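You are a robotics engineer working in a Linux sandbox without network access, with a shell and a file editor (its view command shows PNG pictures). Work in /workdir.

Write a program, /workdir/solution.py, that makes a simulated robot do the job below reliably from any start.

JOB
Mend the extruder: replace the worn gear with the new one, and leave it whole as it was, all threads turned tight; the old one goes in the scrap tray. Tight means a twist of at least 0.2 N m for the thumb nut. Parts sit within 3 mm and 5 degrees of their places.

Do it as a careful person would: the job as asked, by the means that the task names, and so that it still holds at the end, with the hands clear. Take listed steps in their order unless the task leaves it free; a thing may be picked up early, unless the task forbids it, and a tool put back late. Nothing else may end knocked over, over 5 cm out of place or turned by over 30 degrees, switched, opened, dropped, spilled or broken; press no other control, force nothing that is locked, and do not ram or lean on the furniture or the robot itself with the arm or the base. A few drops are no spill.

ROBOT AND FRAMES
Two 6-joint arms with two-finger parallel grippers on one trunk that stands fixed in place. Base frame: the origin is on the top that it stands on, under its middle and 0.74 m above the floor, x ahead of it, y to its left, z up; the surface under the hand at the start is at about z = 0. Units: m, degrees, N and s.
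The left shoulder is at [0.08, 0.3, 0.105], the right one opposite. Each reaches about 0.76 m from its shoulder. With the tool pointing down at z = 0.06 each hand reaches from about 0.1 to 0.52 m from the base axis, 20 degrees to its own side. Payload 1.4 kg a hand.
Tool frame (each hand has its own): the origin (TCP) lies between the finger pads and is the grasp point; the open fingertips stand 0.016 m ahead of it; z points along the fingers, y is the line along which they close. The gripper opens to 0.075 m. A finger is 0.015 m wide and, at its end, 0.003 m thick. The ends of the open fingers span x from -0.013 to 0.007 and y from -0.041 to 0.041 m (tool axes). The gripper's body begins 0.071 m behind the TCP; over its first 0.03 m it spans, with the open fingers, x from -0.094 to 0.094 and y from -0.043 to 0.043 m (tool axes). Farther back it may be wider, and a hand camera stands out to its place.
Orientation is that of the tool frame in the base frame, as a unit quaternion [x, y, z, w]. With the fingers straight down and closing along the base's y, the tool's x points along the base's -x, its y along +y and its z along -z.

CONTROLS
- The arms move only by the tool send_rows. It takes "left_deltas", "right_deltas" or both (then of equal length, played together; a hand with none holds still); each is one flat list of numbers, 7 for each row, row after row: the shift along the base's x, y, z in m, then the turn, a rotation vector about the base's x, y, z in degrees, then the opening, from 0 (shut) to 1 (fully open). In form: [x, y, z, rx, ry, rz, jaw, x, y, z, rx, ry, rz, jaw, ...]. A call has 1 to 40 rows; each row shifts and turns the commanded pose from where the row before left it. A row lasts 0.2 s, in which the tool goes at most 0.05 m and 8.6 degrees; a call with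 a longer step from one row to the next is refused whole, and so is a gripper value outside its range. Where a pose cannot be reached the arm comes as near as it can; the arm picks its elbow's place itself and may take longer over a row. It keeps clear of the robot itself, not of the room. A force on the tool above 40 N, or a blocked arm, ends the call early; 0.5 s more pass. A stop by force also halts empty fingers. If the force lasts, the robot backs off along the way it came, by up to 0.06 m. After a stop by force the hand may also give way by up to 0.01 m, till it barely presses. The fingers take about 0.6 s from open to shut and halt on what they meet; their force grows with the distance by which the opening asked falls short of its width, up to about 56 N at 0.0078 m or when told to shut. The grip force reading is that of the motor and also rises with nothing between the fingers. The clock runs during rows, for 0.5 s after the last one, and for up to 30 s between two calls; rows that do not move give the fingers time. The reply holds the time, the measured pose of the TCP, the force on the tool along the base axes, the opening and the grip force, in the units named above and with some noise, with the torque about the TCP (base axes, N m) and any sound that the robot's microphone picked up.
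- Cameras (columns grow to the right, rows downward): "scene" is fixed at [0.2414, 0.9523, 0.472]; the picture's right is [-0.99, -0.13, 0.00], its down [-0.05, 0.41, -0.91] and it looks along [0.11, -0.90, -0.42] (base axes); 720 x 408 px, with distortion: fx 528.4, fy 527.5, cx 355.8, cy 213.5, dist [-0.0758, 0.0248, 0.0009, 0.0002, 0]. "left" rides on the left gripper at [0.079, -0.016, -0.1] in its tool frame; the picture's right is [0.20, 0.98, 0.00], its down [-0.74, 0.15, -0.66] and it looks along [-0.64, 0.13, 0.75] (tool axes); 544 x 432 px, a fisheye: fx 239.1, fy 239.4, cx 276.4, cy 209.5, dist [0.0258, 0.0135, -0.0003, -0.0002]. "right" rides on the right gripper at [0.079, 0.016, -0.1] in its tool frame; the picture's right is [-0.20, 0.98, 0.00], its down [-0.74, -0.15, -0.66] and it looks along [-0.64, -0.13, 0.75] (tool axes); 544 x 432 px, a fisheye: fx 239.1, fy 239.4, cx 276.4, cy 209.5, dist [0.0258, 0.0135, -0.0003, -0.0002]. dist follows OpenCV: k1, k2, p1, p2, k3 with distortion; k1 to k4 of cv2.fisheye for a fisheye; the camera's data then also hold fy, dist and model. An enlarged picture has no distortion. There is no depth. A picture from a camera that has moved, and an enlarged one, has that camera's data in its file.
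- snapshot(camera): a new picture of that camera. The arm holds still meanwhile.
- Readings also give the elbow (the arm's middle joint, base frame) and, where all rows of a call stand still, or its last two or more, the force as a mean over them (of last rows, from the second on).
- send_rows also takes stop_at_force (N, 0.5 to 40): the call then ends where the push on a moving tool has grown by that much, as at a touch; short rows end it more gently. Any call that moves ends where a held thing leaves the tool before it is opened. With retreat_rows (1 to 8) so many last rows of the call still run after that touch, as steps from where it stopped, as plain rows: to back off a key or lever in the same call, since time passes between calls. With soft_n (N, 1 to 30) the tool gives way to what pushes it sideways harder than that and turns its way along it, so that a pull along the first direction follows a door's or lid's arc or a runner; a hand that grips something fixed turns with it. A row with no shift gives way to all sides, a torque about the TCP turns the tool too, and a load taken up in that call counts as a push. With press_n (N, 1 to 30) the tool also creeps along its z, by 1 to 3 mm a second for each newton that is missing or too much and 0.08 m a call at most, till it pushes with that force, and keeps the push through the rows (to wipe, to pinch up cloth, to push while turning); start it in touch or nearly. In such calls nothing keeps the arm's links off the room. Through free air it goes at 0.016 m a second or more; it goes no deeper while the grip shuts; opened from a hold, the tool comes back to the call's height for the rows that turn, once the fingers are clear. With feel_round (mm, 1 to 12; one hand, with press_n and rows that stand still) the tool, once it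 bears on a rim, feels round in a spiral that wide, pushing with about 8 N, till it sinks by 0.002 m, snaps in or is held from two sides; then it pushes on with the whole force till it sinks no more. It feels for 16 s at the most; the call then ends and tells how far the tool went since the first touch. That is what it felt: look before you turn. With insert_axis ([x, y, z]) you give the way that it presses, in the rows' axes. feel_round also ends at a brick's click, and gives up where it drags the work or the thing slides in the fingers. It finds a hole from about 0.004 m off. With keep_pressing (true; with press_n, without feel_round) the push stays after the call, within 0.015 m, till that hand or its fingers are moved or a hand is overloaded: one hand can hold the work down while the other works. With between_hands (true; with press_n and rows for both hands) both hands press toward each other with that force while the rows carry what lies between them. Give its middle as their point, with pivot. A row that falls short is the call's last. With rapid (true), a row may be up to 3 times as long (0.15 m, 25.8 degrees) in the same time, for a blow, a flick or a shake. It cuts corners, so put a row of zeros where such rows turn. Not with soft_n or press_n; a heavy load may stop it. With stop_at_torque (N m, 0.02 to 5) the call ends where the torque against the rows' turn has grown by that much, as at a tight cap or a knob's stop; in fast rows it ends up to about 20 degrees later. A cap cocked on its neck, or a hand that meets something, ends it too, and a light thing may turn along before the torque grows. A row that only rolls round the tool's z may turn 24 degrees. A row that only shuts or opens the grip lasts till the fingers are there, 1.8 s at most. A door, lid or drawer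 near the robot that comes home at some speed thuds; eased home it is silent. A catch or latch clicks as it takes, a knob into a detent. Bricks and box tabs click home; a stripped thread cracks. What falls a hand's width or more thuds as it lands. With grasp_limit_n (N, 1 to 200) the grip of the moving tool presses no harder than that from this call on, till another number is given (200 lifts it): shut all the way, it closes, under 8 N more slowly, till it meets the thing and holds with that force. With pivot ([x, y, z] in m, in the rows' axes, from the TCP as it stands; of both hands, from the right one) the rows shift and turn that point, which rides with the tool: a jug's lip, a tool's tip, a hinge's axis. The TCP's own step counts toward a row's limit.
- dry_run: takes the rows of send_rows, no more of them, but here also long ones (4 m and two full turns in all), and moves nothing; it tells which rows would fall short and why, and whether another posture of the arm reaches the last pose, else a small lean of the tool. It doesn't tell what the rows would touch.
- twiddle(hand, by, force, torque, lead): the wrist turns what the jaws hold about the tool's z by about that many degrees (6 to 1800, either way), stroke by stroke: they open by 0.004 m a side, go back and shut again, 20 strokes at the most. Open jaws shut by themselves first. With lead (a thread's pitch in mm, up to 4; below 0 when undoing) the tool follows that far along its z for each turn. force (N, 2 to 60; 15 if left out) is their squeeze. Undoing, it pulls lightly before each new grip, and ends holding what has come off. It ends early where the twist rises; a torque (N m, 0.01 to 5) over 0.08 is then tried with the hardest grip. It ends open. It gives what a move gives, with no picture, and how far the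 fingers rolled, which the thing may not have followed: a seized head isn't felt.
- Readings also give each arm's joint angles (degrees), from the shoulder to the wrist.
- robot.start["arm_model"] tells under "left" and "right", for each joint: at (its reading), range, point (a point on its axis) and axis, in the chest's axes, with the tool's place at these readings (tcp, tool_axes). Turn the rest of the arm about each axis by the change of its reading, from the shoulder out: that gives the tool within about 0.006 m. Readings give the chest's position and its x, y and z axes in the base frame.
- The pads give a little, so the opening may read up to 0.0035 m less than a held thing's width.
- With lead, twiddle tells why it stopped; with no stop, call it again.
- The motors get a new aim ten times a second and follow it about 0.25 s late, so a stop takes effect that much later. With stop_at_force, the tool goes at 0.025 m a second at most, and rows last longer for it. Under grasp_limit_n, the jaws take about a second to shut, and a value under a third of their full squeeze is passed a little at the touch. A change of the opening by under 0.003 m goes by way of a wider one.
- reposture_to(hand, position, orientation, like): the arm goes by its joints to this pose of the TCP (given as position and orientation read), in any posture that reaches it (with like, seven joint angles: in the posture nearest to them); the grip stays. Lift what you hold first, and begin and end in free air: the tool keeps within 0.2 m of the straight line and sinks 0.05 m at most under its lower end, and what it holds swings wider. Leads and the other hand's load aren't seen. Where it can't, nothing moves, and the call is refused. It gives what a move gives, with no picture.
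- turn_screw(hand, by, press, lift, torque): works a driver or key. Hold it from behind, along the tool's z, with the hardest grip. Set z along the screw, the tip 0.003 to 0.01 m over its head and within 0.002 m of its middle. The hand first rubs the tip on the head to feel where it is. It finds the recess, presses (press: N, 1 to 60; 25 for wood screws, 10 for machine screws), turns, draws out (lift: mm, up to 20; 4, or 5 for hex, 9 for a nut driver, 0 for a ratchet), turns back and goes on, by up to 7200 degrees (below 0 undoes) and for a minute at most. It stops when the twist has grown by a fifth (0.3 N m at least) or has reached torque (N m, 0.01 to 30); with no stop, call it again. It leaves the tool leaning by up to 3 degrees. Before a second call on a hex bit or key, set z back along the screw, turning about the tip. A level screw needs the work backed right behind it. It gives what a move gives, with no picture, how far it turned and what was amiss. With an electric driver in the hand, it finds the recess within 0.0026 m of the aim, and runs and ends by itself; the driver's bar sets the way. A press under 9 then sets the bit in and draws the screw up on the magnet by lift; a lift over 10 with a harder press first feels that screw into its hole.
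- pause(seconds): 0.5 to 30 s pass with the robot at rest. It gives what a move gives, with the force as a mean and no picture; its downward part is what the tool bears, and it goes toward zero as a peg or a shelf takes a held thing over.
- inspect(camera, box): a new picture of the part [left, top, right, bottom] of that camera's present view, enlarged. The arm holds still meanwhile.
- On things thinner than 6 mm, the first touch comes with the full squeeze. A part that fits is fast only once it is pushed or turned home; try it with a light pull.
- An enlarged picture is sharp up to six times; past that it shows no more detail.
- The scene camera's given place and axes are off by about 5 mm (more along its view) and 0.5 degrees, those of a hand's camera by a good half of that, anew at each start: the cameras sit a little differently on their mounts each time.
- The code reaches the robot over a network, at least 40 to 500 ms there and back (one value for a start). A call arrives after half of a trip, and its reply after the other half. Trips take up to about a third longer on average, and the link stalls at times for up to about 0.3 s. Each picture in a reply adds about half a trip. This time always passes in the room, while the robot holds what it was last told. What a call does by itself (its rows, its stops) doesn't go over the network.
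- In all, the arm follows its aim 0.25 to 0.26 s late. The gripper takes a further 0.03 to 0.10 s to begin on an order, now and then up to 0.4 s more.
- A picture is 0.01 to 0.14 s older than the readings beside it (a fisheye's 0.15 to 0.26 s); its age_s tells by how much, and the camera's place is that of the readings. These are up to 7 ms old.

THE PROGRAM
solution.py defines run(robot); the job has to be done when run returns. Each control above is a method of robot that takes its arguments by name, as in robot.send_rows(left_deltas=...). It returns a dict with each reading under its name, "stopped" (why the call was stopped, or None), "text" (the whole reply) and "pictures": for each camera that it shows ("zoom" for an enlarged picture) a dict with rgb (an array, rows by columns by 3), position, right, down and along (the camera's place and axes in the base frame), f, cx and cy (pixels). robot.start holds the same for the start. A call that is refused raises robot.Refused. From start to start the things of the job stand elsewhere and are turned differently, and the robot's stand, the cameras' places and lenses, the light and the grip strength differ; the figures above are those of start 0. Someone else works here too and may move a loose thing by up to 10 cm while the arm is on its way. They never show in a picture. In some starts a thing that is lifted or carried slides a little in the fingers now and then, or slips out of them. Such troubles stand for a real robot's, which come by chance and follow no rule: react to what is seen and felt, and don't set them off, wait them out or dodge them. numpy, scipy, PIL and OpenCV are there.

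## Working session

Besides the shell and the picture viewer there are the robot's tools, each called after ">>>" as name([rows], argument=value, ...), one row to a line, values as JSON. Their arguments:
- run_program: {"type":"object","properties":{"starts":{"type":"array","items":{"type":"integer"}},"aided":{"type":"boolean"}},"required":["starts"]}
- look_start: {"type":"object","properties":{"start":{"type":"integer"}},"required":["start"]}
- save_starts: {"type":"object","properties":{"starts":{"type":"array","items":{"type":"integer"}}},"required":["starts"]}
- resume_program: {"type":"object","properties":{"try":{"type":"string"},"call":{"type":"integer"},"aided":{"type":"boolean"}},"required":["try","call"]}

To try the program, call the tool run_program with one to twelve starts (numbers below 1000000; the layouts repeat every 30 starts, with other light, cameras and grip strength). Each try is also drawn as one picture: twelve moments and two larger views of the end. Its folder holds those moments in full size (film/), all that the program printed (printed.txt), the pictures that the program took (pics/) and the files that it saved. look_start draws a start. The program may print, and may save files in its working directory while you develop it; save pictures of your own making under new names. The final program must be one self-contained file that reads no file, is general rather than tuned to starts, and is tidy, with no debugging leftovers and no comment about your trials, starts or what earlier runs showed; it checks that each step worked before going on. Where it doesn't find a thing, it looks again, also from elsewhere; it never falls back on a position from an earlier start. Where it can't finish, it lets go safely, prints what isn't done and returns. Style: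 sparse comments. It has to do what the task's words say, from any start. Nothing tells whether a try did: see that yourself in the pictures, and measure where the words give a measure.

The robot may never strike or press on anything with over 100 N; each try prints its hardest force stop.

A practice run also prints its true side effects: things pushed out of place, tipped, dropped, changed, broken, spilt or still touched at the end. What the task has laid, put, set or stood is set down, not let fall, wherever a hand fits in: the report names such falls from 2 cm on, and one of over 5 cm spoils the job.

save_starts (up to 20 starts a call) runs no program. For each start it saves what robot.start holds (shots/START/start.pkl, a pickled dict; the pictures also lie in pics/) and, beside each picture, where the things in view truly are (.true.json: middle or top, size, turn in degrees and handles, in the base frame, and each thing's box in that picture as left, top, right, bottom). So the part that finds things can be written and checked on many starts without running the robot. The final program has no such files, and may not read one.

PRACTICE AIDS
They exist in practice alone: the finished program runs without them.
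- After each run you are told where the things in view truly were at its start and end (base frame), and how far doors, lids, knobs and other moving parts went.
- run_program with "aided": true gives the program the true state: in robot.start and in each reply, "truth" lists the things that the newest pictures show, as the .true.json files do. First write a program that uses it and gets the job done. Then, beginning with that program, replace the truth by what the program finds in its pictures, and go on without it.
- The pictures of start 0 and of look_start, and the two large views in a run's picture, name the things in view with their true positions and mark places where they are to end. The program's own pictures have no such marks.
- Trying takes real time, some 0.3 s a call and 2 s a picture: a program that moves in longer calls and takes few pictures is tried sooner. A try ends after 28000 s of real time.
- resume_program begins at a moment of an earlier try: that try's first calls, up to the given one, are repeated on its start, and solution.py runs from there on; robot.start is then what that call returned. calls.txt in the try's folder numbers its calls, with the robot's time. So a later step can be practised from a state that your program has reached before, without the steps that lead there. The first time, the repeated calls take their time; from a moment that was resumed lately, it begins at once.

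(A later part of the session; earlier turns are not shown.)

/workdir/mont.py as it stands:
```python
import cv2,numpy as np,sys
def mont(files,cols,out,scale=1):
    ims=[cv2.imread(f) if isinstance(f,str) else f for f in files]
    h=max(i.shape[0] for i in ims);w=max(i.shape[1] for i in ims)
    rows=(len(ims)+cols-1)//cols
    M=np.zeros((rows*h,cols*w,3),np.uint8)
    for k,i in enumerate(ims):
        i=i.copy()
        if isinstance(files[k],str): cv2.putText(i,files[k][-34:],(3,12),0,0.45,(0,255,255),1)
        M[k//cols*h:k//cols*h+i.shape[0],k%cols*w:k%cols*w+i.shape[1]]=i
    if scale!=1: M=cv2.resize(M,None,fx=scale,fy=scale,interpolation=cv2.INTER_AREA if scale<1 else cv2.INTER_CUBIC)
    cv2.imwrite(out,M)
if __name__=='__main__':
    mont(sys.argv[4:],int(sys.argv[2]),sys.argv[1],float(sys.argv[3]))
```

```bash
cd /workdir && cat src/60_bench.py src/70_job.py dev_head.py devlog.py ex5.py; ls runs/009_start17 runs/009_start17/pics
```

```text
# ---------------------------------------------------------------- getting about

PAD = 0.009


def grasp_pose(point, yaw, pitch):
    """The tool with its pads at the point, facing along yaw and leaning that way by pitch."""
    R = about_z(yaw) @ about_y(-pitch) @ DOWN
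    return pose(R, point - PAD * R[:, 2])


class Bench:
    """Where everything is, and how the working arm moves and looks among it."""

    def __init__(self, robot):
        self.robot = robot
        self.arms = [Arm(robot, side) for side in ('left', 'right')]
        self.nuts = [make_nut('thumb nut by the idler', STUD_X), make_nut('thumb nut by the gear', -STUD_X)]
        self.cover, self.worn, self.new = make_cover(), make_gear('worn gear', 'worn'), make_gear('new gear', 'brass')
        self.new.mounted = False
        self.parts = [*self.nuts, self.cover, self.worn, self.new]
        self.arm = self.extruder = self.tray = self.leaflet = self.held = self.in_hand = None

    def resting(self, but=None):
        return [p for p in self.parts if p.pose is not None and p is not self.held and p is not but]

    def obstacles(self, but=None):
        blocks = [Block(apply(self.extruder, hull)) for hull in EXTRUDER_HULLS]
        blocks += [Block(apply(p.pose, p.hull)) for p in self.resting(but)]
        blocks.append(Block(prism(0, 0.055, 0, 0.6), 0.01))
        blocks += [Block(arm.foot + prism(0, 0.05, 0, 0.15), 0.01) for arm in self.arms]
        idle = self.arms[self.arms[0] is self.arm]
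        blocks.append(Block(np.vstack([idle.spheres(idle.q, idle.width)[0], idle.foot]), 0.05))
        if self.tray is not None and but is not self.tray:
            blocks.append(Block(apply(self.tray, TRAY_HULL), 0.002))
        if self.leaflet is not None:
            blocks.append(Block(apply(self.leaflet, LEAFLET_HULL), 0.01))
        return blocks

    def clearance(self, q, blocks, width, loaded=False, floor=None):
        centres, radii = self.arm.spheres(q, width)
        if loaded and self.held:
            load = apply(self.arm.tool_at(q) @ self.in_hand, self.held.hull)
            load = np.vstack([load, *((load + np.roll(load, k, 0)) / 2 for k in (2, 4))])
            centres, radii = np.vstack([centres, load]), np.r_[radii, np.zeros(len(load))]
        room = min((block.distance(centres) - radii).min() for block in blocks)
        return room if floor is None else min(room, (centres[:, 2] - radii).min() - floor)

    def leaning(self, T):
        """Joint readings for T, with the tool leaning outward as far as the reach needs."""
        across = np.cross(unit((T[:3, 3] - self.arm.foot) * [1, 1, 0]), UP)
        for lean in range(0, 65, 5):
            q = self.arm.joints_for(pose(rot(across * np.radians(lean)) @ T[:3, :3], T[:3, 3]), 2.0)
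            if q is not None:
                return q
        return None

    def travel(self, goal):
        """Bring the arm through free air to these joint readings."""
        arm, blocks = self.arm, self.obstacles()
        ends = arm.q, goal
        wanted = min(0.02, *(self.clearance(q, blocks, arm.width, True, 0) - 0.001 for q in ends))

        def raised(q, height, reach=1.0):
            T = arm.tool_at(q)
            T[:2, 3] = arm.foot[:2] + reach * (T[:2, 3] - arm.foot[:2])
            return self.leaning(shifted(T, max(0, height - T[2, 3]) * UP))

        def routes():
            yield []
            for height in (0.08, 0.135, 0.17):
                yield [raised(q, height) for q in ends]
            for height, reach in ((0.15, 0.75), (0.15, 1.25), (0.15, 0.55), (0.22, 1), (0.22, 0.6)):
                yield [raised(arm.q, height), *(raised(q, height, reach) for q in ends), raised(goal, height)]

        best = -1, None
        for via in routes():
            if any(q is None for q in via):
                continue
            knots = [arm.q, *via, goal]
            path = [q for a, b in zip(knots, knots[1:])
                    for q in np.linspace(a, b, 2 + int((np.abs(b - a) / [0.05, 0.05, 0.05, 0.1, 0.1, 0.12]).max()))[1:]]
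            room = min(self.clearance(q, blocks, arm.width, True, 0) for q in path)
            if room > best[0]:
                best = room, path
            if room >= wanted:
                break
        dev('travel', len(via), len(best[1] or []), f'{best[0]:.3f} of {wanted:.3f}')  #DEV
        if best[0] < min(0.003, wanted):
            raise Failure('no clear way for the arm')
        return arm.follow(best[1], 0.035, 8.4, rest=2)

    def ease(self, T, rise, blocks, width):
        """How comfortably the hand reaches T and rises from it; None where it does not."""
        joints = [self.arm.joints_for(shifted(T, h * UP), 1.5) for h in (rise, 0)]
        if any(q is None for q in joints):
            return None
        room = min(self.clearance(q, blocks, width) for q in joints)
        if room < 0.001:
            return None
        return min(room, 0.012) / 0.012 + min(10, *map(self.arm.slack, joints)) / 10

    def best_grasp(self, point, pitch, rise, blocks, width, yaws=range(0, 360, 15)):
        """The ease and pose of the best way to hold something at the point."""
        best = -np.inf, None
        for yaw in yaws:
            T = grasp_pose(point, yaw, pitch)
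            ease = self.ease(T, rise, blocks, width)
            if ease is not None:
                ease += 0.1 * np.cos(np.radians(yaw - heading(point - self.arm.foot)))
                if ease > best[0]:
                    best = ease, T
        return best

    def assembly(self, but=None):
        to_extruder = inv(self.extruder)
        return BODY + [Placed(s, to_extruder @ p.pose) for p in self.resting(but) if p.mounted for s in p.shapes]

    def look(self, but=None):
        """Learn where the hand truly is from a picture of the extruder, and return that picture."""
        arm = self.arm
        picture = arm.picture(apply(self.extruder, EXTRUDER_VIEW))
        others = [(self.held.shapes, arm.tool @ self.in_hand)] if self.held else [(but.shapes, but.pose)] if but else []
        for reach in (0.003, 0.008):
            fit = Fit([picture], self.assembly(but), self.extruder, spread(1000 * reach, 1.5), reach, others)
            dev_draw(fit, 'look')  #DEV
            if fit.quality > 0.55 and fit.count > 40:
                arm.learn(self.extruder, fit.pose, fit.information)
                picture.pose = arm.tool @ arm.mount
                break
            dev('poor look', fit.quality, fit.count)  #DEV
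        return picture

    def calibrate(self):
        """Look at the extruder from three sides to learn how the arm's readings are off."""
        arm = self.arm
        top = arm.anchor = apply(self.extruder, COVER_TOP * UP)
        found_fingers, blocks, looks = arm.find_fingers(), self.obstacles(), 0
        for roll, height in ((0, 0.15), (70, 0.125), (-70, 0.125)):
            q = self.leaning(grasp_pose(apply(self.extruder, height * UP), heading(top - arm.foot) + roll, 0))
            if q is None or self.clearance(q, blocks, arm.width) < 0.01:
                continue
            self.travel(q)
            found_fingers = found_fingers or arm.find_fingers()
            if looks == 0:
                self.first_look()
            else:
                self.look()
            looks += 1
        if not found_fingers or not looks:
            raise Failure('could not tell where the hand is')

    def first_look(self):
        top = apply(self.extruder, COVER_TOP * UP)
        picture = self.arm.picture(apply(self.extruder, EXTRUDER_VIEW * [1.3, 1.5, 1]))
        template = picture.silhouette(apply(self.cover.pose, self.cover.hull)).astype(np.float32)
        match = cv2.matchTemplate(np.pad(picture.tones['blue'] - 0.3, 150), template, cv2.TM_CCORR)
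        offset = np.array(cv2.minMaxLoc(match)[3]) - 150
        start = shifted(self.extruder, picture.at_height(picture.pixels(top) + offset, COVER_TOP)[0] - top)
        fit = Fit([picture], self.assembly(), self.extruder, spread(20, 5), 0.008, start=start)
        fit = Fit([picture], self.assembly(), self.extruder, spread(20, 5), 0.005, start=fit.pose)
        dev_draw(fit, 'first')  #DEV
        if fit.quality < 0.55:
            raise Failure('the hand camera does not find the extruder')
        self.arm.learn(self.extruder, fit.pose, fit.information)


# ---------------------------------------------------------------- the job

THREAD_PITCH = 0.001
FIRM, HARDEST = 35, 200


class Repair(Bench):
    def holds(self, part):
        return -0.004 < self.arm.width - part.width < 0.003

    def stroke_range(self, nut):
        """The pitch of the tool and the yaws through which it can turn this nut."""
        point = apply(self.extruder @ nut.seat, nut.hold * UP)
        blocks, facing, best = self.obstacles(nut), heading(point - self.arm.foot), (0, 0, [])
        for pitch in (0, 4, 8, 12):
            fits = [(facing + roll, self.ease(grasp_pose(point, facing + roll, pitch), 0.022, blocks, 0.04) is not None)
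                    for roll in range(-119, 120, 14)]
            for ok, group in itertools.groupby(fits, lambda fit: fit[1]):
                yaws = [yaw for yaw, _ in group]
                if ok and len(yaws) - pitch / 3 > best[0]:
                    best = len(yaws) - pitch / 3, pitch, yaws
        if len(best[2]) < 4:
            raise Failure(f'no room to turn the {nut.name}')
        return best[1:]

    def unscrew(self, nut):
        arm = self.arm
        pitch, yaws = self.stroke_range(nut)
        dev('strokes', pitch, len(yaws))  #DEV
        point = apply(self.extruder @ nut.seat, nut.hold * UP)
        climb = (np.array(yaws) - yaws[0]) / 360 * THREAD_PITCH

        def at(yaw, height):
            return grasp_pose(point + height * UP, yaw, pitch)

        arm.grip(0.04)
        self.travel(self.leaning(at(yaws[0], 0.03)))
        self.look()
        arm.line(at(yaws[0], 0.015))
        arm.line(at(yaws[0], 0))
        height = 0.0
        while height < 0.016:
            arm.grip(0, grasp_limit_n=FIRM, rest=0)
            stroke = arm.path(at(yaw, height + c) for yaw, c in zip(yaws, climb))
            height += climb[-1]
            a = fmt(gap(arm.tool, at(yaws[0], height - climb[-1])))  #DEV
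            arm.follow(stroke[1:] + arm.path([at(yaws[-1], height + 0.004)]), turn=16)
            dev(f'{height*1000:.1f}', arm.width, arm.force, arm.moment, a, fmt(gap(arm.tool, at(yaws[-1], height))))  #DEV
            if gap(arm.tool, at(yaws[-1], height))[2] > 0.0028 and self.holds(nut):
                break
            arm.follow([0.04] + arm.path(at(yaw, height) for yaw in yaws[::-1]), turn=16)
        self.held, self.in_hand = nut, inv(at(yaws[-1], 0)) @ pose(about_z(yaws[-1]), point - nut.hold * UP)
        nut.mounted = False
        arm.line(at(yaws[-1], 0.022))

    def check_hold(self):
        arm, part = self.arm, self.held
        guess = arm.tool @ self.in_hand
        picture = arm.picture(apply(guess, part.hull + 0.008 * unit(part.hull)))
        fit = Fit([picture], part.shapes, guess, spread((3, 0.5, 2), (1, 4, 0.5)), 0.004)
        dev_draw(fit, 'held')  #DEV
        dev('held', part.name, fit.quality, fit.count, fmt(gap(inv(guess) @ fit.pose, np.eye(4))))  #DEV
        self.in_hand = inv(arm.tool) @ fit.pose
        dev_truth(self, part, fit.pose)  #DEV


_FITS = []
def fmt(g):
    return '[' + ' '.join(f'{v:.2f}' for v in np.r_[g[:3] * 1000, np.degrees(g[3:])]) + ']'
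def dev(*a):
    print(f'[{len(_R[0]._log)-1 if _R else 0}]', *a)
_R = []
def dev_fit(fit):
    pass
def dev_draw(fit, name):
    if not hasattr(fit, 'debug'): return
    seen, good = fit.debug; k = 0; ims = []
    for p, P, n, found, sc, w in seen:
        im = np.clip(p.rgb[..., ::-1], 0, 255).astype(np.uint8).copy()
        for u in p.pixels(apply(fit.pose, P)):
            cv2.circle(im, tuple(int(x) for x in np.round(u * 16)), 14, (0, 255, 0) if good[k] else (0, 0, 255), -1, cv2.LINE_AA, 4); k += 1
        cv2.drawContours(im, cv2.findContours(p.hidden, cv2.RETR_LIST, cv2.CHAIN_APPROX_SIMPLE)[0], -1, (255, 255, 0), 1)
        cv2.putText(im, f'{fit.quality:.2f} {fit.count}', (5, 35), 0, 0.6, (255, 255, 255), 1)
        _FITS.append(0)
        cv2.imwrite(f'f{len(_FITS):03d}_{len(_R[0]._log)-1 if _R else 0}_{name}.jpg', im)
def dev_truth(job, part, T):
    tr = _R[0]._log[-1][2].get('truth')
    if not tr: return
    key = 'nut' if 'nut' in part.name else part.name
    c = [t for t in tr if key in t['name'] and 'centre' in t]
    if not c: return dev('  no truth')
    t = min(c, key=lambda t: norm(t['centre'] - T[:3, 3]))
    dev('  truth', part.name, 'est-true', np.round((T[:3, 3] - t['centre']) * 1000, 1), 'tilt', round(tilt(T), 1), t['tilt'])
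def dev_state(job, tag):
    import copy
    d = copy.copy(job.__dict__); d.pop('robot')
    keep = [(a.robot, a.lens) for a in job.arms]
    for a in job.arms: a.robot = a.lens = None
    scene = d.pop('scene', None)
    _pk.dump(d, open(f'state_{tag}.pkl', 'wb')) if False else open(f'state_{tag}.txt', 'w').write(repr(_flat(job)))
    for a, k in zip(job.arms, keep): a.robot, a.lens = k
    dev('STATE', tag)
def _flat(job):
    L = lambda x: None if x is None else np.asarray(x).tolist()
    a = job.arm
    return dict(side=a.side, arm={k: L(getattr(a, k)) for k in ('errors', 'doubt', 'anchor', 'aim', 'mount', 'zero', 'points', 'axes', 'home')}, jaw=float(a.jaw),
                job={k: L(getattr(job, k)) for k in ('extruder', 'tray', 'leaflet', 'in_hand')}, held=job.held and job.parts.index(job.held),
                parts=[(L(p.pose), p.mounted) for p in job.parts], call=len(_R[0]._log) - 1)
def dev_restore(job, d):
    A = lambda x: None if x is None else np.array(x)
    job.arm = a = job.arms[d['side'] == 'right']
    for k, v in d['arm'].items(): setattr(a, k, A(v))
    a.jaw = d['jaw']
    for k, v in d['job'].items(): setattr(job, k, A(v))
    job.held = None if d['held'] is None else job.parts[d['held']]
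    for p, (T, m) in zip(job.parts, d['parts']): p.pose, p.mounted = A(T), m
def dev_survey(job):
    T = {t['name']: t for t in job.robot.start['truth'] if 'centre' in t}
    P = lambda n, z=0: pose(about_z(T[n]['yaw']), T[n]['centre'][:2] + [z])
    job.extruder, job.tray, job.leaflet = P('extruder cover'), P('scrap tray'), P('leaflet')
    for p in job.parts: p.pose = job.extruder @ p.seat
    job.new.pose = P('new gear', .0105)
    job.arm = job.arms[int(job.extruder[1, 3] < 0.01)]

import pickle as _pk, time as _tm
class _Logged:
    def __init__(self, robot):
        self._r = robot; self.start = robot.start; self.Refused = robot.Refused
        self._log = [('start', {}, self._slim(robot.start))]
    def _slim(self, o):
        o = dict(o)
        if o.get('pictures'):
            o['pictures'] = {k: {a: b for a, b in p.items() if a != 'rgb'} for k, p in o['pictures'].items()}
        return o
    def __getattr__(self, name):
        if name.startswith('__'): raise AttributeError(name)
        f = getattr(self._r, name)
        def g(**kw):
            o = f(**kw)
            self._log.append((name, kw, self._slim(o)))
            return o
        return g
    def _save(self):
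        _pk.dump(self._log, open('log.pkl', 'wb'))
_run = run
def run(robot):
    r = _Logged(robot); _R.append(r)
    try:
        _run(r)
    finally:
        r._save()
def run(robot):
    j=Repair(robot);dev_survey(j);j.calibrate();arm=j.arm;E=j.extruder
    def scene():
        sc=Picture(robot.start['pictures']['scene']);robot.inspect(camera='scene',box=sc.box_around(apply(E,corners((-.06,-.035,0),(.06,.035,.11)))))
    def put(part,xy,z=0,yaws=range(0,360,15)):
        pt=apply(E,[*xy,z+part.half_height+part.hold])
        _,T=j.best_grasp(pt,15 if part is j.worn else 0,.03,j.obstacles(j.tray),.05,yaws)
        j.travel(j.leaning(shifted(T,.045*UP)));j.check_hold()
        arm.line(shifted(T,.005*UP));print(arm.force);arm.line(shifted(T,-.003*UP),.002,stop_at_force=5);print('down',fmt(gap(arm.tool,T)),arm.force)
        j.check_hold();part.pose=arm.tool@j.in_hand
        arm.grip(part.width+.016);j.held=None;arm.line(shifted(T,.03*UP))
        f=Fit([arm.picture(apply(part.pose,part.hull*1.6))],part.shapes,part.pose,spread(3,1),.003);dev_draw(f,'put');dev_truth(j,part,f.pose)
    for nut,xy in zip(j.nuts,[(.04,-.09),(-.02,-.09)]):
        j.unscrew(nut);j.check_hold();scene();dev_state(j,'nut');put(nut,xy)
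    for part,pitch in((j.cover,0),(j.worn,15)):
        yaws=[heading(E[:3,0])+a for a in(0,180)]
        _,T=j.best_grasp(apply(part.pose,part.hold*UP),pitch,.04,j.obstacles(part),part.width+.016,yaws)
        arm.grip(part.width+.016);j.travel(j.leaning(shifted(T,.045*UP)));j.look();arm.line(T);arm.settle(T);arm.grip(0,grasp_limit_n=FIRM);print(arm.width)
        j.held=part;part.mounted=False;j.in_hand=inv(arm.tool)@part.pose
        for h in(.01,.025,.045): arm.line(shifted(T,h*UP),.005);print(arm.force,fmt(gap(arm.tool,T)))
        j.check_hold();j.look();scene()
        if part is j.cover: put(part,(0,-.16),0,[heading(-T[:3,0])])
        else: put(part,apply(inv(E),j.tray[:3,3])[:2],.004)
        arm.grip(.075)
        for roll,pitch in((-70,5),(0,20),(70,5)):
            j.travel(j.leaning(grasp_pose(apply(E,.11*UP),heading(E[:3,3]-arm.foot)+roll,pitch)));j.look()
        scene()
    arm.follow([]);dev_state(j,'open')
runs/009_start17:
calls.txt
f001_3_first.jpg
f002_5_look.jpg
f003_7_look.jpg
f004_10_look.jpg
f005_43_held.jpg
f006_46_held.jpg
f007_49_held.jpg
f008_52_put.jpg
f009_55_look.jpg
f010_88_held.jpg
f011_91_held.jpg
f012_94_held.jpg
f013_97_put.jpg
f014_100_look.jpg
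f015_107_held.jpg
f016_108_look.jpg
f017_111_held.jpg
f018_114_held.jpg
f019_117_put.jpg
f020_120_look.jpg
f021_122_look.jpg
f022_124_look.jpg
f023_128_look.jpg
f024_139_held.jpg
f025_140_look.jpg
f026_143_held.jpg
f027_146_held.jpg
f028_149_put.jpg
f029_152_look.jpg
f030_154_look.jpg
f031_156_look.jpg
film
film.png
log.pkl
pics
printed.txt
solution.py
state_nut.txt
state_open.txt

runs/009_start17/pics:
000_left.json
000_left.png
000_right.json
000_right.png
000_scene.json
000_scene.png
001_zoom.json
001_zoom.png
003_zoom.json
003_zoom.png
006_zoom.json
006_zoom.png
009_zoom.json
009_zoom.png
012_zoom.json
012_zoom.png
060_zoom.json
060_zoom.png
061_zoom.json
061_zoom.png
064_zoom.json
064_zoom.png
067_zoom.json
067_zoom.png
070_zoom.json
070_zoom.png
074_zoom.json
074_zoom.png
116_zoom.json
116_zoom.png
117_zoom.json
117_zoom.png
119_zoom.json
119_zoom.png
123_zoom.json
123_zoom.png
126_zoom.json
126_zoom.png
130_zoom.json
130_zoom.png
137_zoom.json
137_zoom.png
138_zoom.json
138_zoom.png
139_zoom.json
139_zoom.png
142_zoom.json
142_zoom.png
145_zoom.json
145_zoom.png
148_zoom.json
148_zoom.png
151_zoom.json
151_zoom.png
154_zoom.json
154_zoom.png
156_zoom.json
156_zoom.png
157_zoom.json
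157_zoom.png
160_zoom.json
160_zoom.png
172_zoom.json
172_zoom.png
173_zoom.json
173_zoom.png
174_zoom.json
174_zoom.png
177_zoom.json
177_zoom.png
180_zoom.json
180_zoom.png
183_zoom.json
183_zoom.png
186_zoom.json
186_zoom.png
188_zoom.json
188_zoom.png
191_zoom.json
191_zoom.png
192_zoom.json
192_zoom.png
```

```bash
cd /workdir && R=runs/009_start17 && python3 mont.py v/a.jpg 3 1.0 $R/pics/151_zoom.png $R/pics/154_zoom.png $R/pics/156_zoom.png $R/pics/186_zoom.png $R/pics/188_zoom.png $R/pics/191_zoom.png && python3 mont.py v/b.jpg 2 1.0 $R/pics/061_zoom.png $R/pics/117_zoom.png $R/pics/139_zoom.png $R/pics/157_zoom.png $R/pics/174_zoom.png $R/pics/192_zoom.png; cat an.py
```

```text
exec(open('/workdir/base0.py').read());exec(open('/workdir/shape0.py').read())
import pickle,glob,json
from mont import mont
np.set_printoptions(precision=2,suppress=True,linewidth=170)
def load(d):
    log=pickle.load(open(d+'/log.pkl','rb'));files=[f for f in sorted(glob.glob(d+'/pics/*.png'),key=lambda f:int(f.split('/')[-1].split('_')[0])) if '/000_' not in f]
    out=[];last=log[0][2];k=0
    for name,kw,o in log[1:]:
        if 'left_position' in o: last=o
        if o.get('pictures'):
            p=dict(list(o['pictures'].values())[0]);p['rgb']=cv2.imread(files[k])[...,::-1].copy()
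            out.append((kw['camera'],Cam(p),last,files[k]));k+=1
    return log,out
PAR=dict(hx=12,hx2=12,lx0=26,lx1=42,ly=20,bx0=-50,bx1=50,by=35,bz=4,br=1.5,dx=51,dy=25,dz0=31,dz1=37,dr=1.5,px0=30,px1=50,py=18,pr=1.5,nR=13.3,nz0=76,nz1=87,nr=1.,nh=3,h1=4,h2=4,cz0=61,cz1=71,cx=52,cy=22,kx0=50,kx1=72,ky=11,kz=4)
def model(p):
    p={k:v/1000 for k,v in p.items()};g=type('o',(),p)
    S=[Box((g.bx0,-g.by,0),(g.bx1,g.by,g.bz),g.br,'dark'),Box((-g.dx,-g.dy,g.dz0),(g.dx,g.dy,g.dz1),g.dr,'orange'),
       Box((g.px0,-g.py,.035),(g.px1,g.py,.061),g.pr,'orange'),Box((-g.px1,-g.py,.035),(-g.px0,g.py,.061),g.pr,'orange'),
       Box((-.033,-.021,.004),(.009,.021,.031),.002,'any',False),
       Box((-g.cx,-g.cy,g.cz0),(g.cx,g.cy,g.cz1),0,'blue'),Hole(-g.hx,g.h1,g.cz1,'blue'),Hole(g.hx2,g.h2,g.cz1,'blue'),Box((g.lx0,-g.ly,0.002),(g.lx1,g.ly,.033),.0015,'orange'),
       Box((g.kx0,-g.ky,0),(g.kx1,g.ky,g.kz),.0005,'any'),Box((-g.kx1,-g.ky,0),(-g.kx0,g.ky,g.kz),.0005,'any')]
    for x in(-.04,.04): S+=[Cyl(x,g.nR,g.nz0,g.nz1,g.nr,'dark'),Cyl(x,.008,.071,.076,0,'dark',False)]
    return S
def draw(cam,T,info,k=1):
    im=cv2.resize(cam.rgb[...,::-1],None,fx=k,fy=k,interpolation=cv2.INTER_CUBIC)
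    ok,P,n,q,sc,idx,r=info
    for u,a,b in zip(cam.pix(app(T,P)),sc,r):
        cv2.circle(im,tuple(int(x) for x in np.round(((u+.5)*k-.5)*16)),16,(0,255,0) if a>.2 and abs(b)<1 else (0,0,255),-1,cv2.LINE_AA,4)
    return im
def trueE(log):
    t=[t for t in log[0][2]['truth'] if t['name']=='extruder cover'][0]
    return pose(rz(t['yaw']),t['centre'][:2]+[0])
def coarse(cam,T):
    m=tones(cam.rgb)['blue'];pad=120
    uv=cam.pix(app(T,[[x,y,z] for x in(-.052,.052) for y in(-.022,.022) for z in(.061,.071)]))
    t=np.zeros(m.shape,np.float32);cv2.fillConvexPoly(t,cv2.convexHull(uv.astype(np.int32)),1)
    r=cv2.matchTemplate(np.pad(m-.3,pad),t,cv2.TM_CCORR);d=np.array(cv2.minMaxLoc(r)[3])-pad
    a,b=unit(cam.rays([uv.mean(0),uv.mean(0)+d]))
    return pose(rot(np.cross(a,b)))@T

def bundle(items,model,par,free,reaches=(6,4,3,3),quiet=False):
    par=dict(par)
    for reach in reaches:
        H=np.eye(len(free))*2.;b=np.zeros(len(free));S=model(par);Ss=[];rs=[]
        for k in free:
            S2=model({**par,k:par[k]+.01})
            for a,c in zip(S,S2): c.n=a.n
            Ss.append(S2)
        for it in items:
            cam=it['cam'];T,(ok,P,n,q,sc,idx,r)=fit(cam,S,it['T'],it.get('mask'),(reach,));it['T']=T;it['info']=(ok,P,n,q,sc,idx,r)
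            C=inv(T)[:3,3]
            pts=lambda S:np.concatenate([s.outline(C)[0] for s in S])[ok]
            res=lambda T,P:((cam.pix(app(T,P))-q)*n).sum(1)
            P=pts(S);r=res(T,P)
            A=np.stack([(res(T@twist(e*1e-5,P.mean(0)),P)-r)/1e-5 for e in np.eye(6)],1)
            B=np.stack([(res(T,pts(S2))-r)/.01 for S2 in Ss],1)
            w=np.sqrt(sc/(1+(r/(reach*.35))**2)**2)*(np.abs(B).max(1)<50)
            A*=w[:,None];B*=w[:,None];B-=A@np.linalg.lstsq(A,B,rcond=None)[0]
            H+=B.T@B;b+=B.T@(w*r);rs.append(r[sc>.3])
        d=-np.linalg.solve(H,b)
        for k,x in zip(free,d): par[k]+=x
        if not quiet: print(np.median(np.abs(np.concatenate(rs))))
    print({k:round(float(par[k]),2) for k in free})
    return par
```

View /workdir/v/a.jpg

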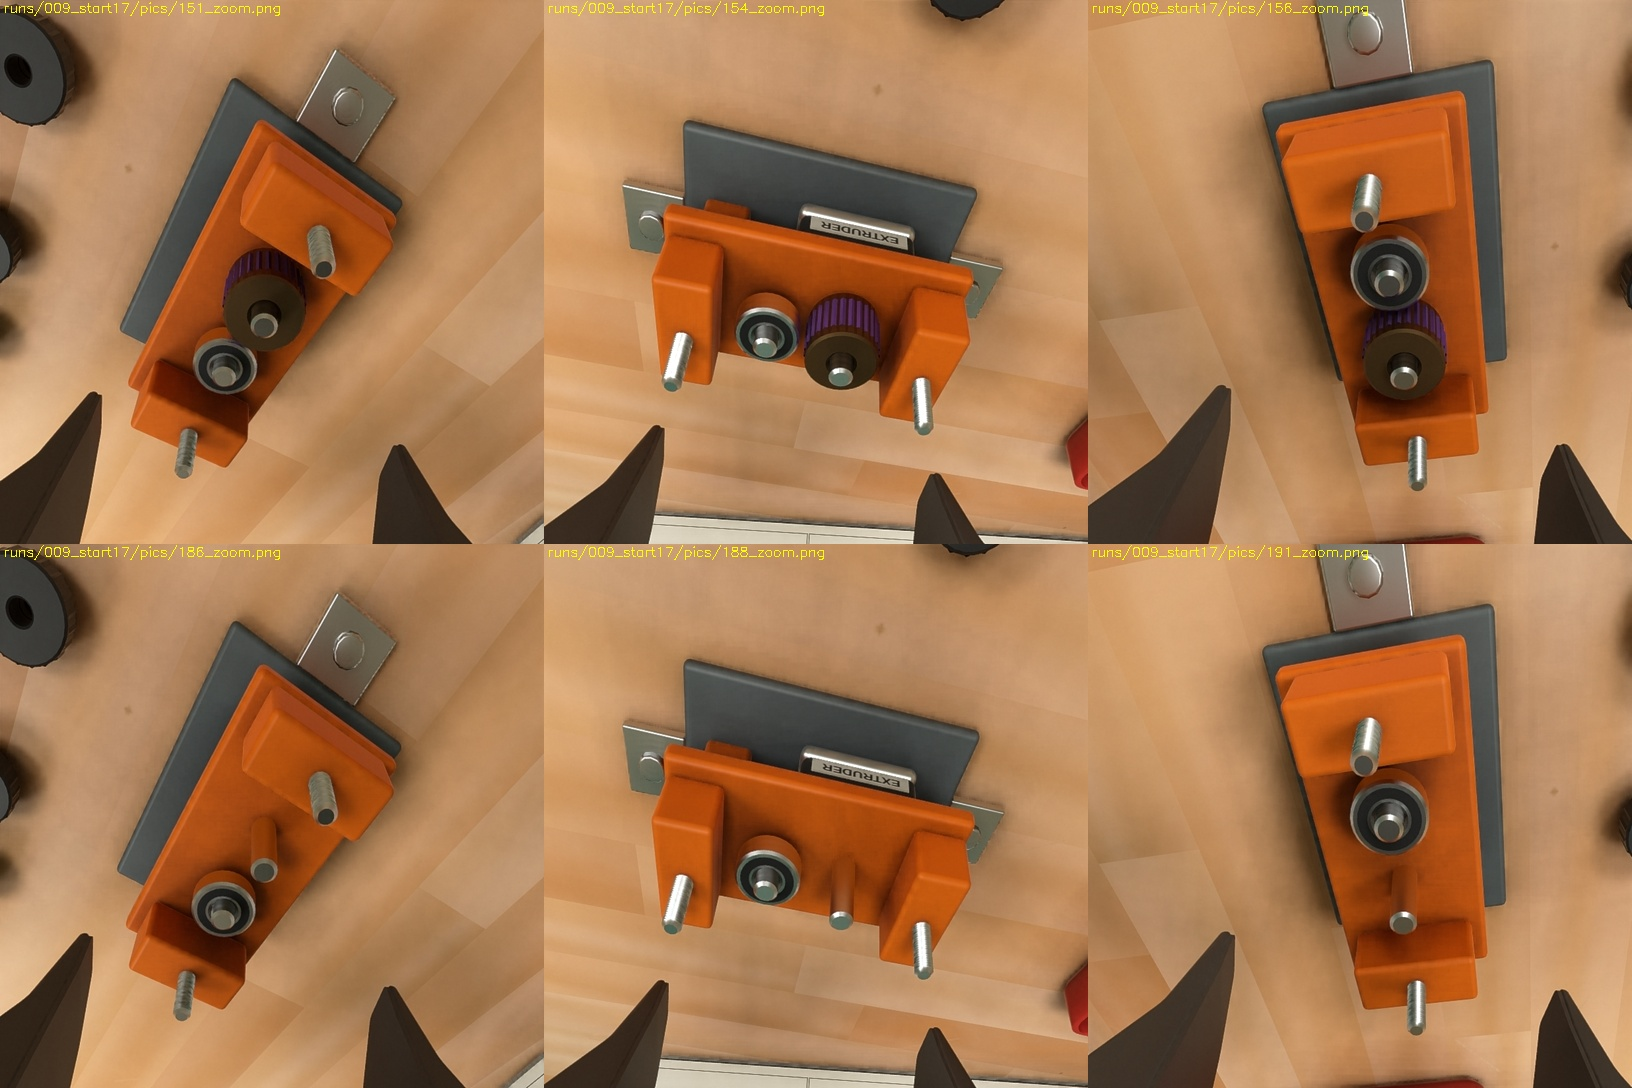

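View /workdir/v/b.jpg

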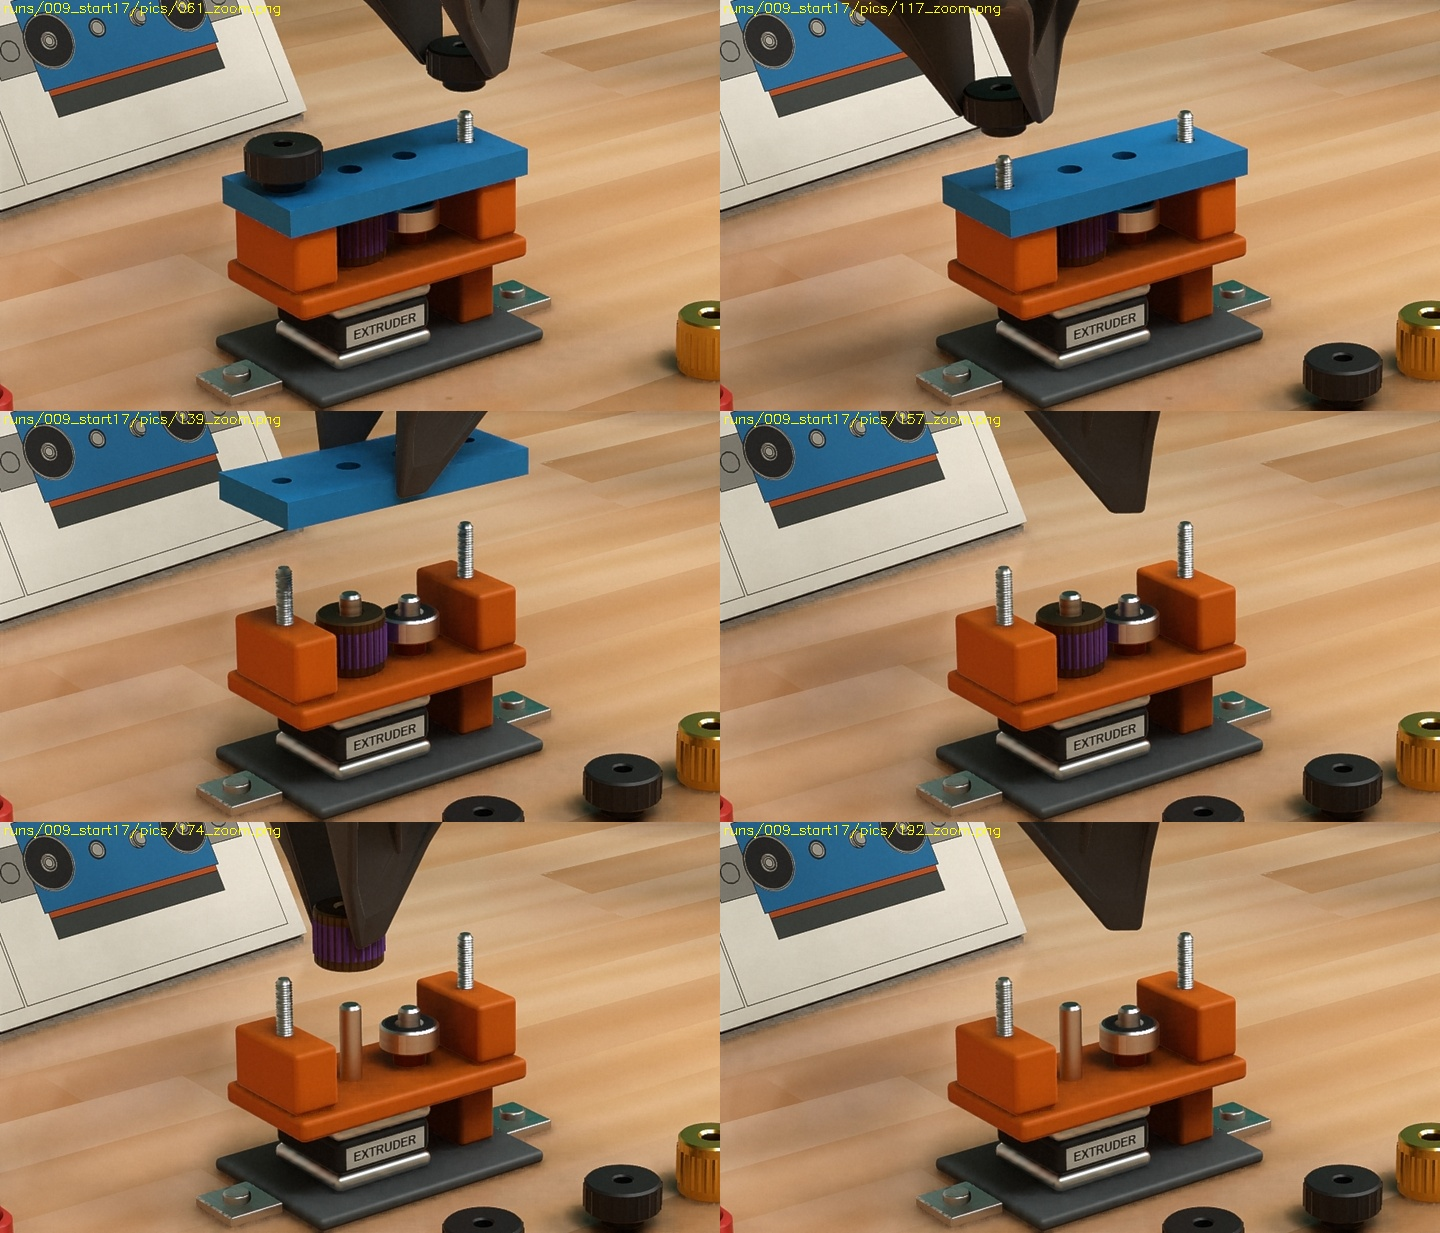

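```bash
cd /workdir && R=runs/009_start17 && python3 mont.py v/a.jpg 3 1.0 $R/pics/060_zoom.png $R/pics/064_zoom.png $R/pics/070_zoom.png $R/pics/116_zoom.png $R/pics/119_zoom.png $R/pics/126_zoom.png && python3 mont.py v/b.jpg 3 1.0 $R/pics/137_zoom.png $R/pics/138_zoom.png $R/pics/148_zoom.png $R/pics/172_zoom.png $R/pics/173_zoom.png $R/pics/183_zoom.png
```

```text
(no output)
```

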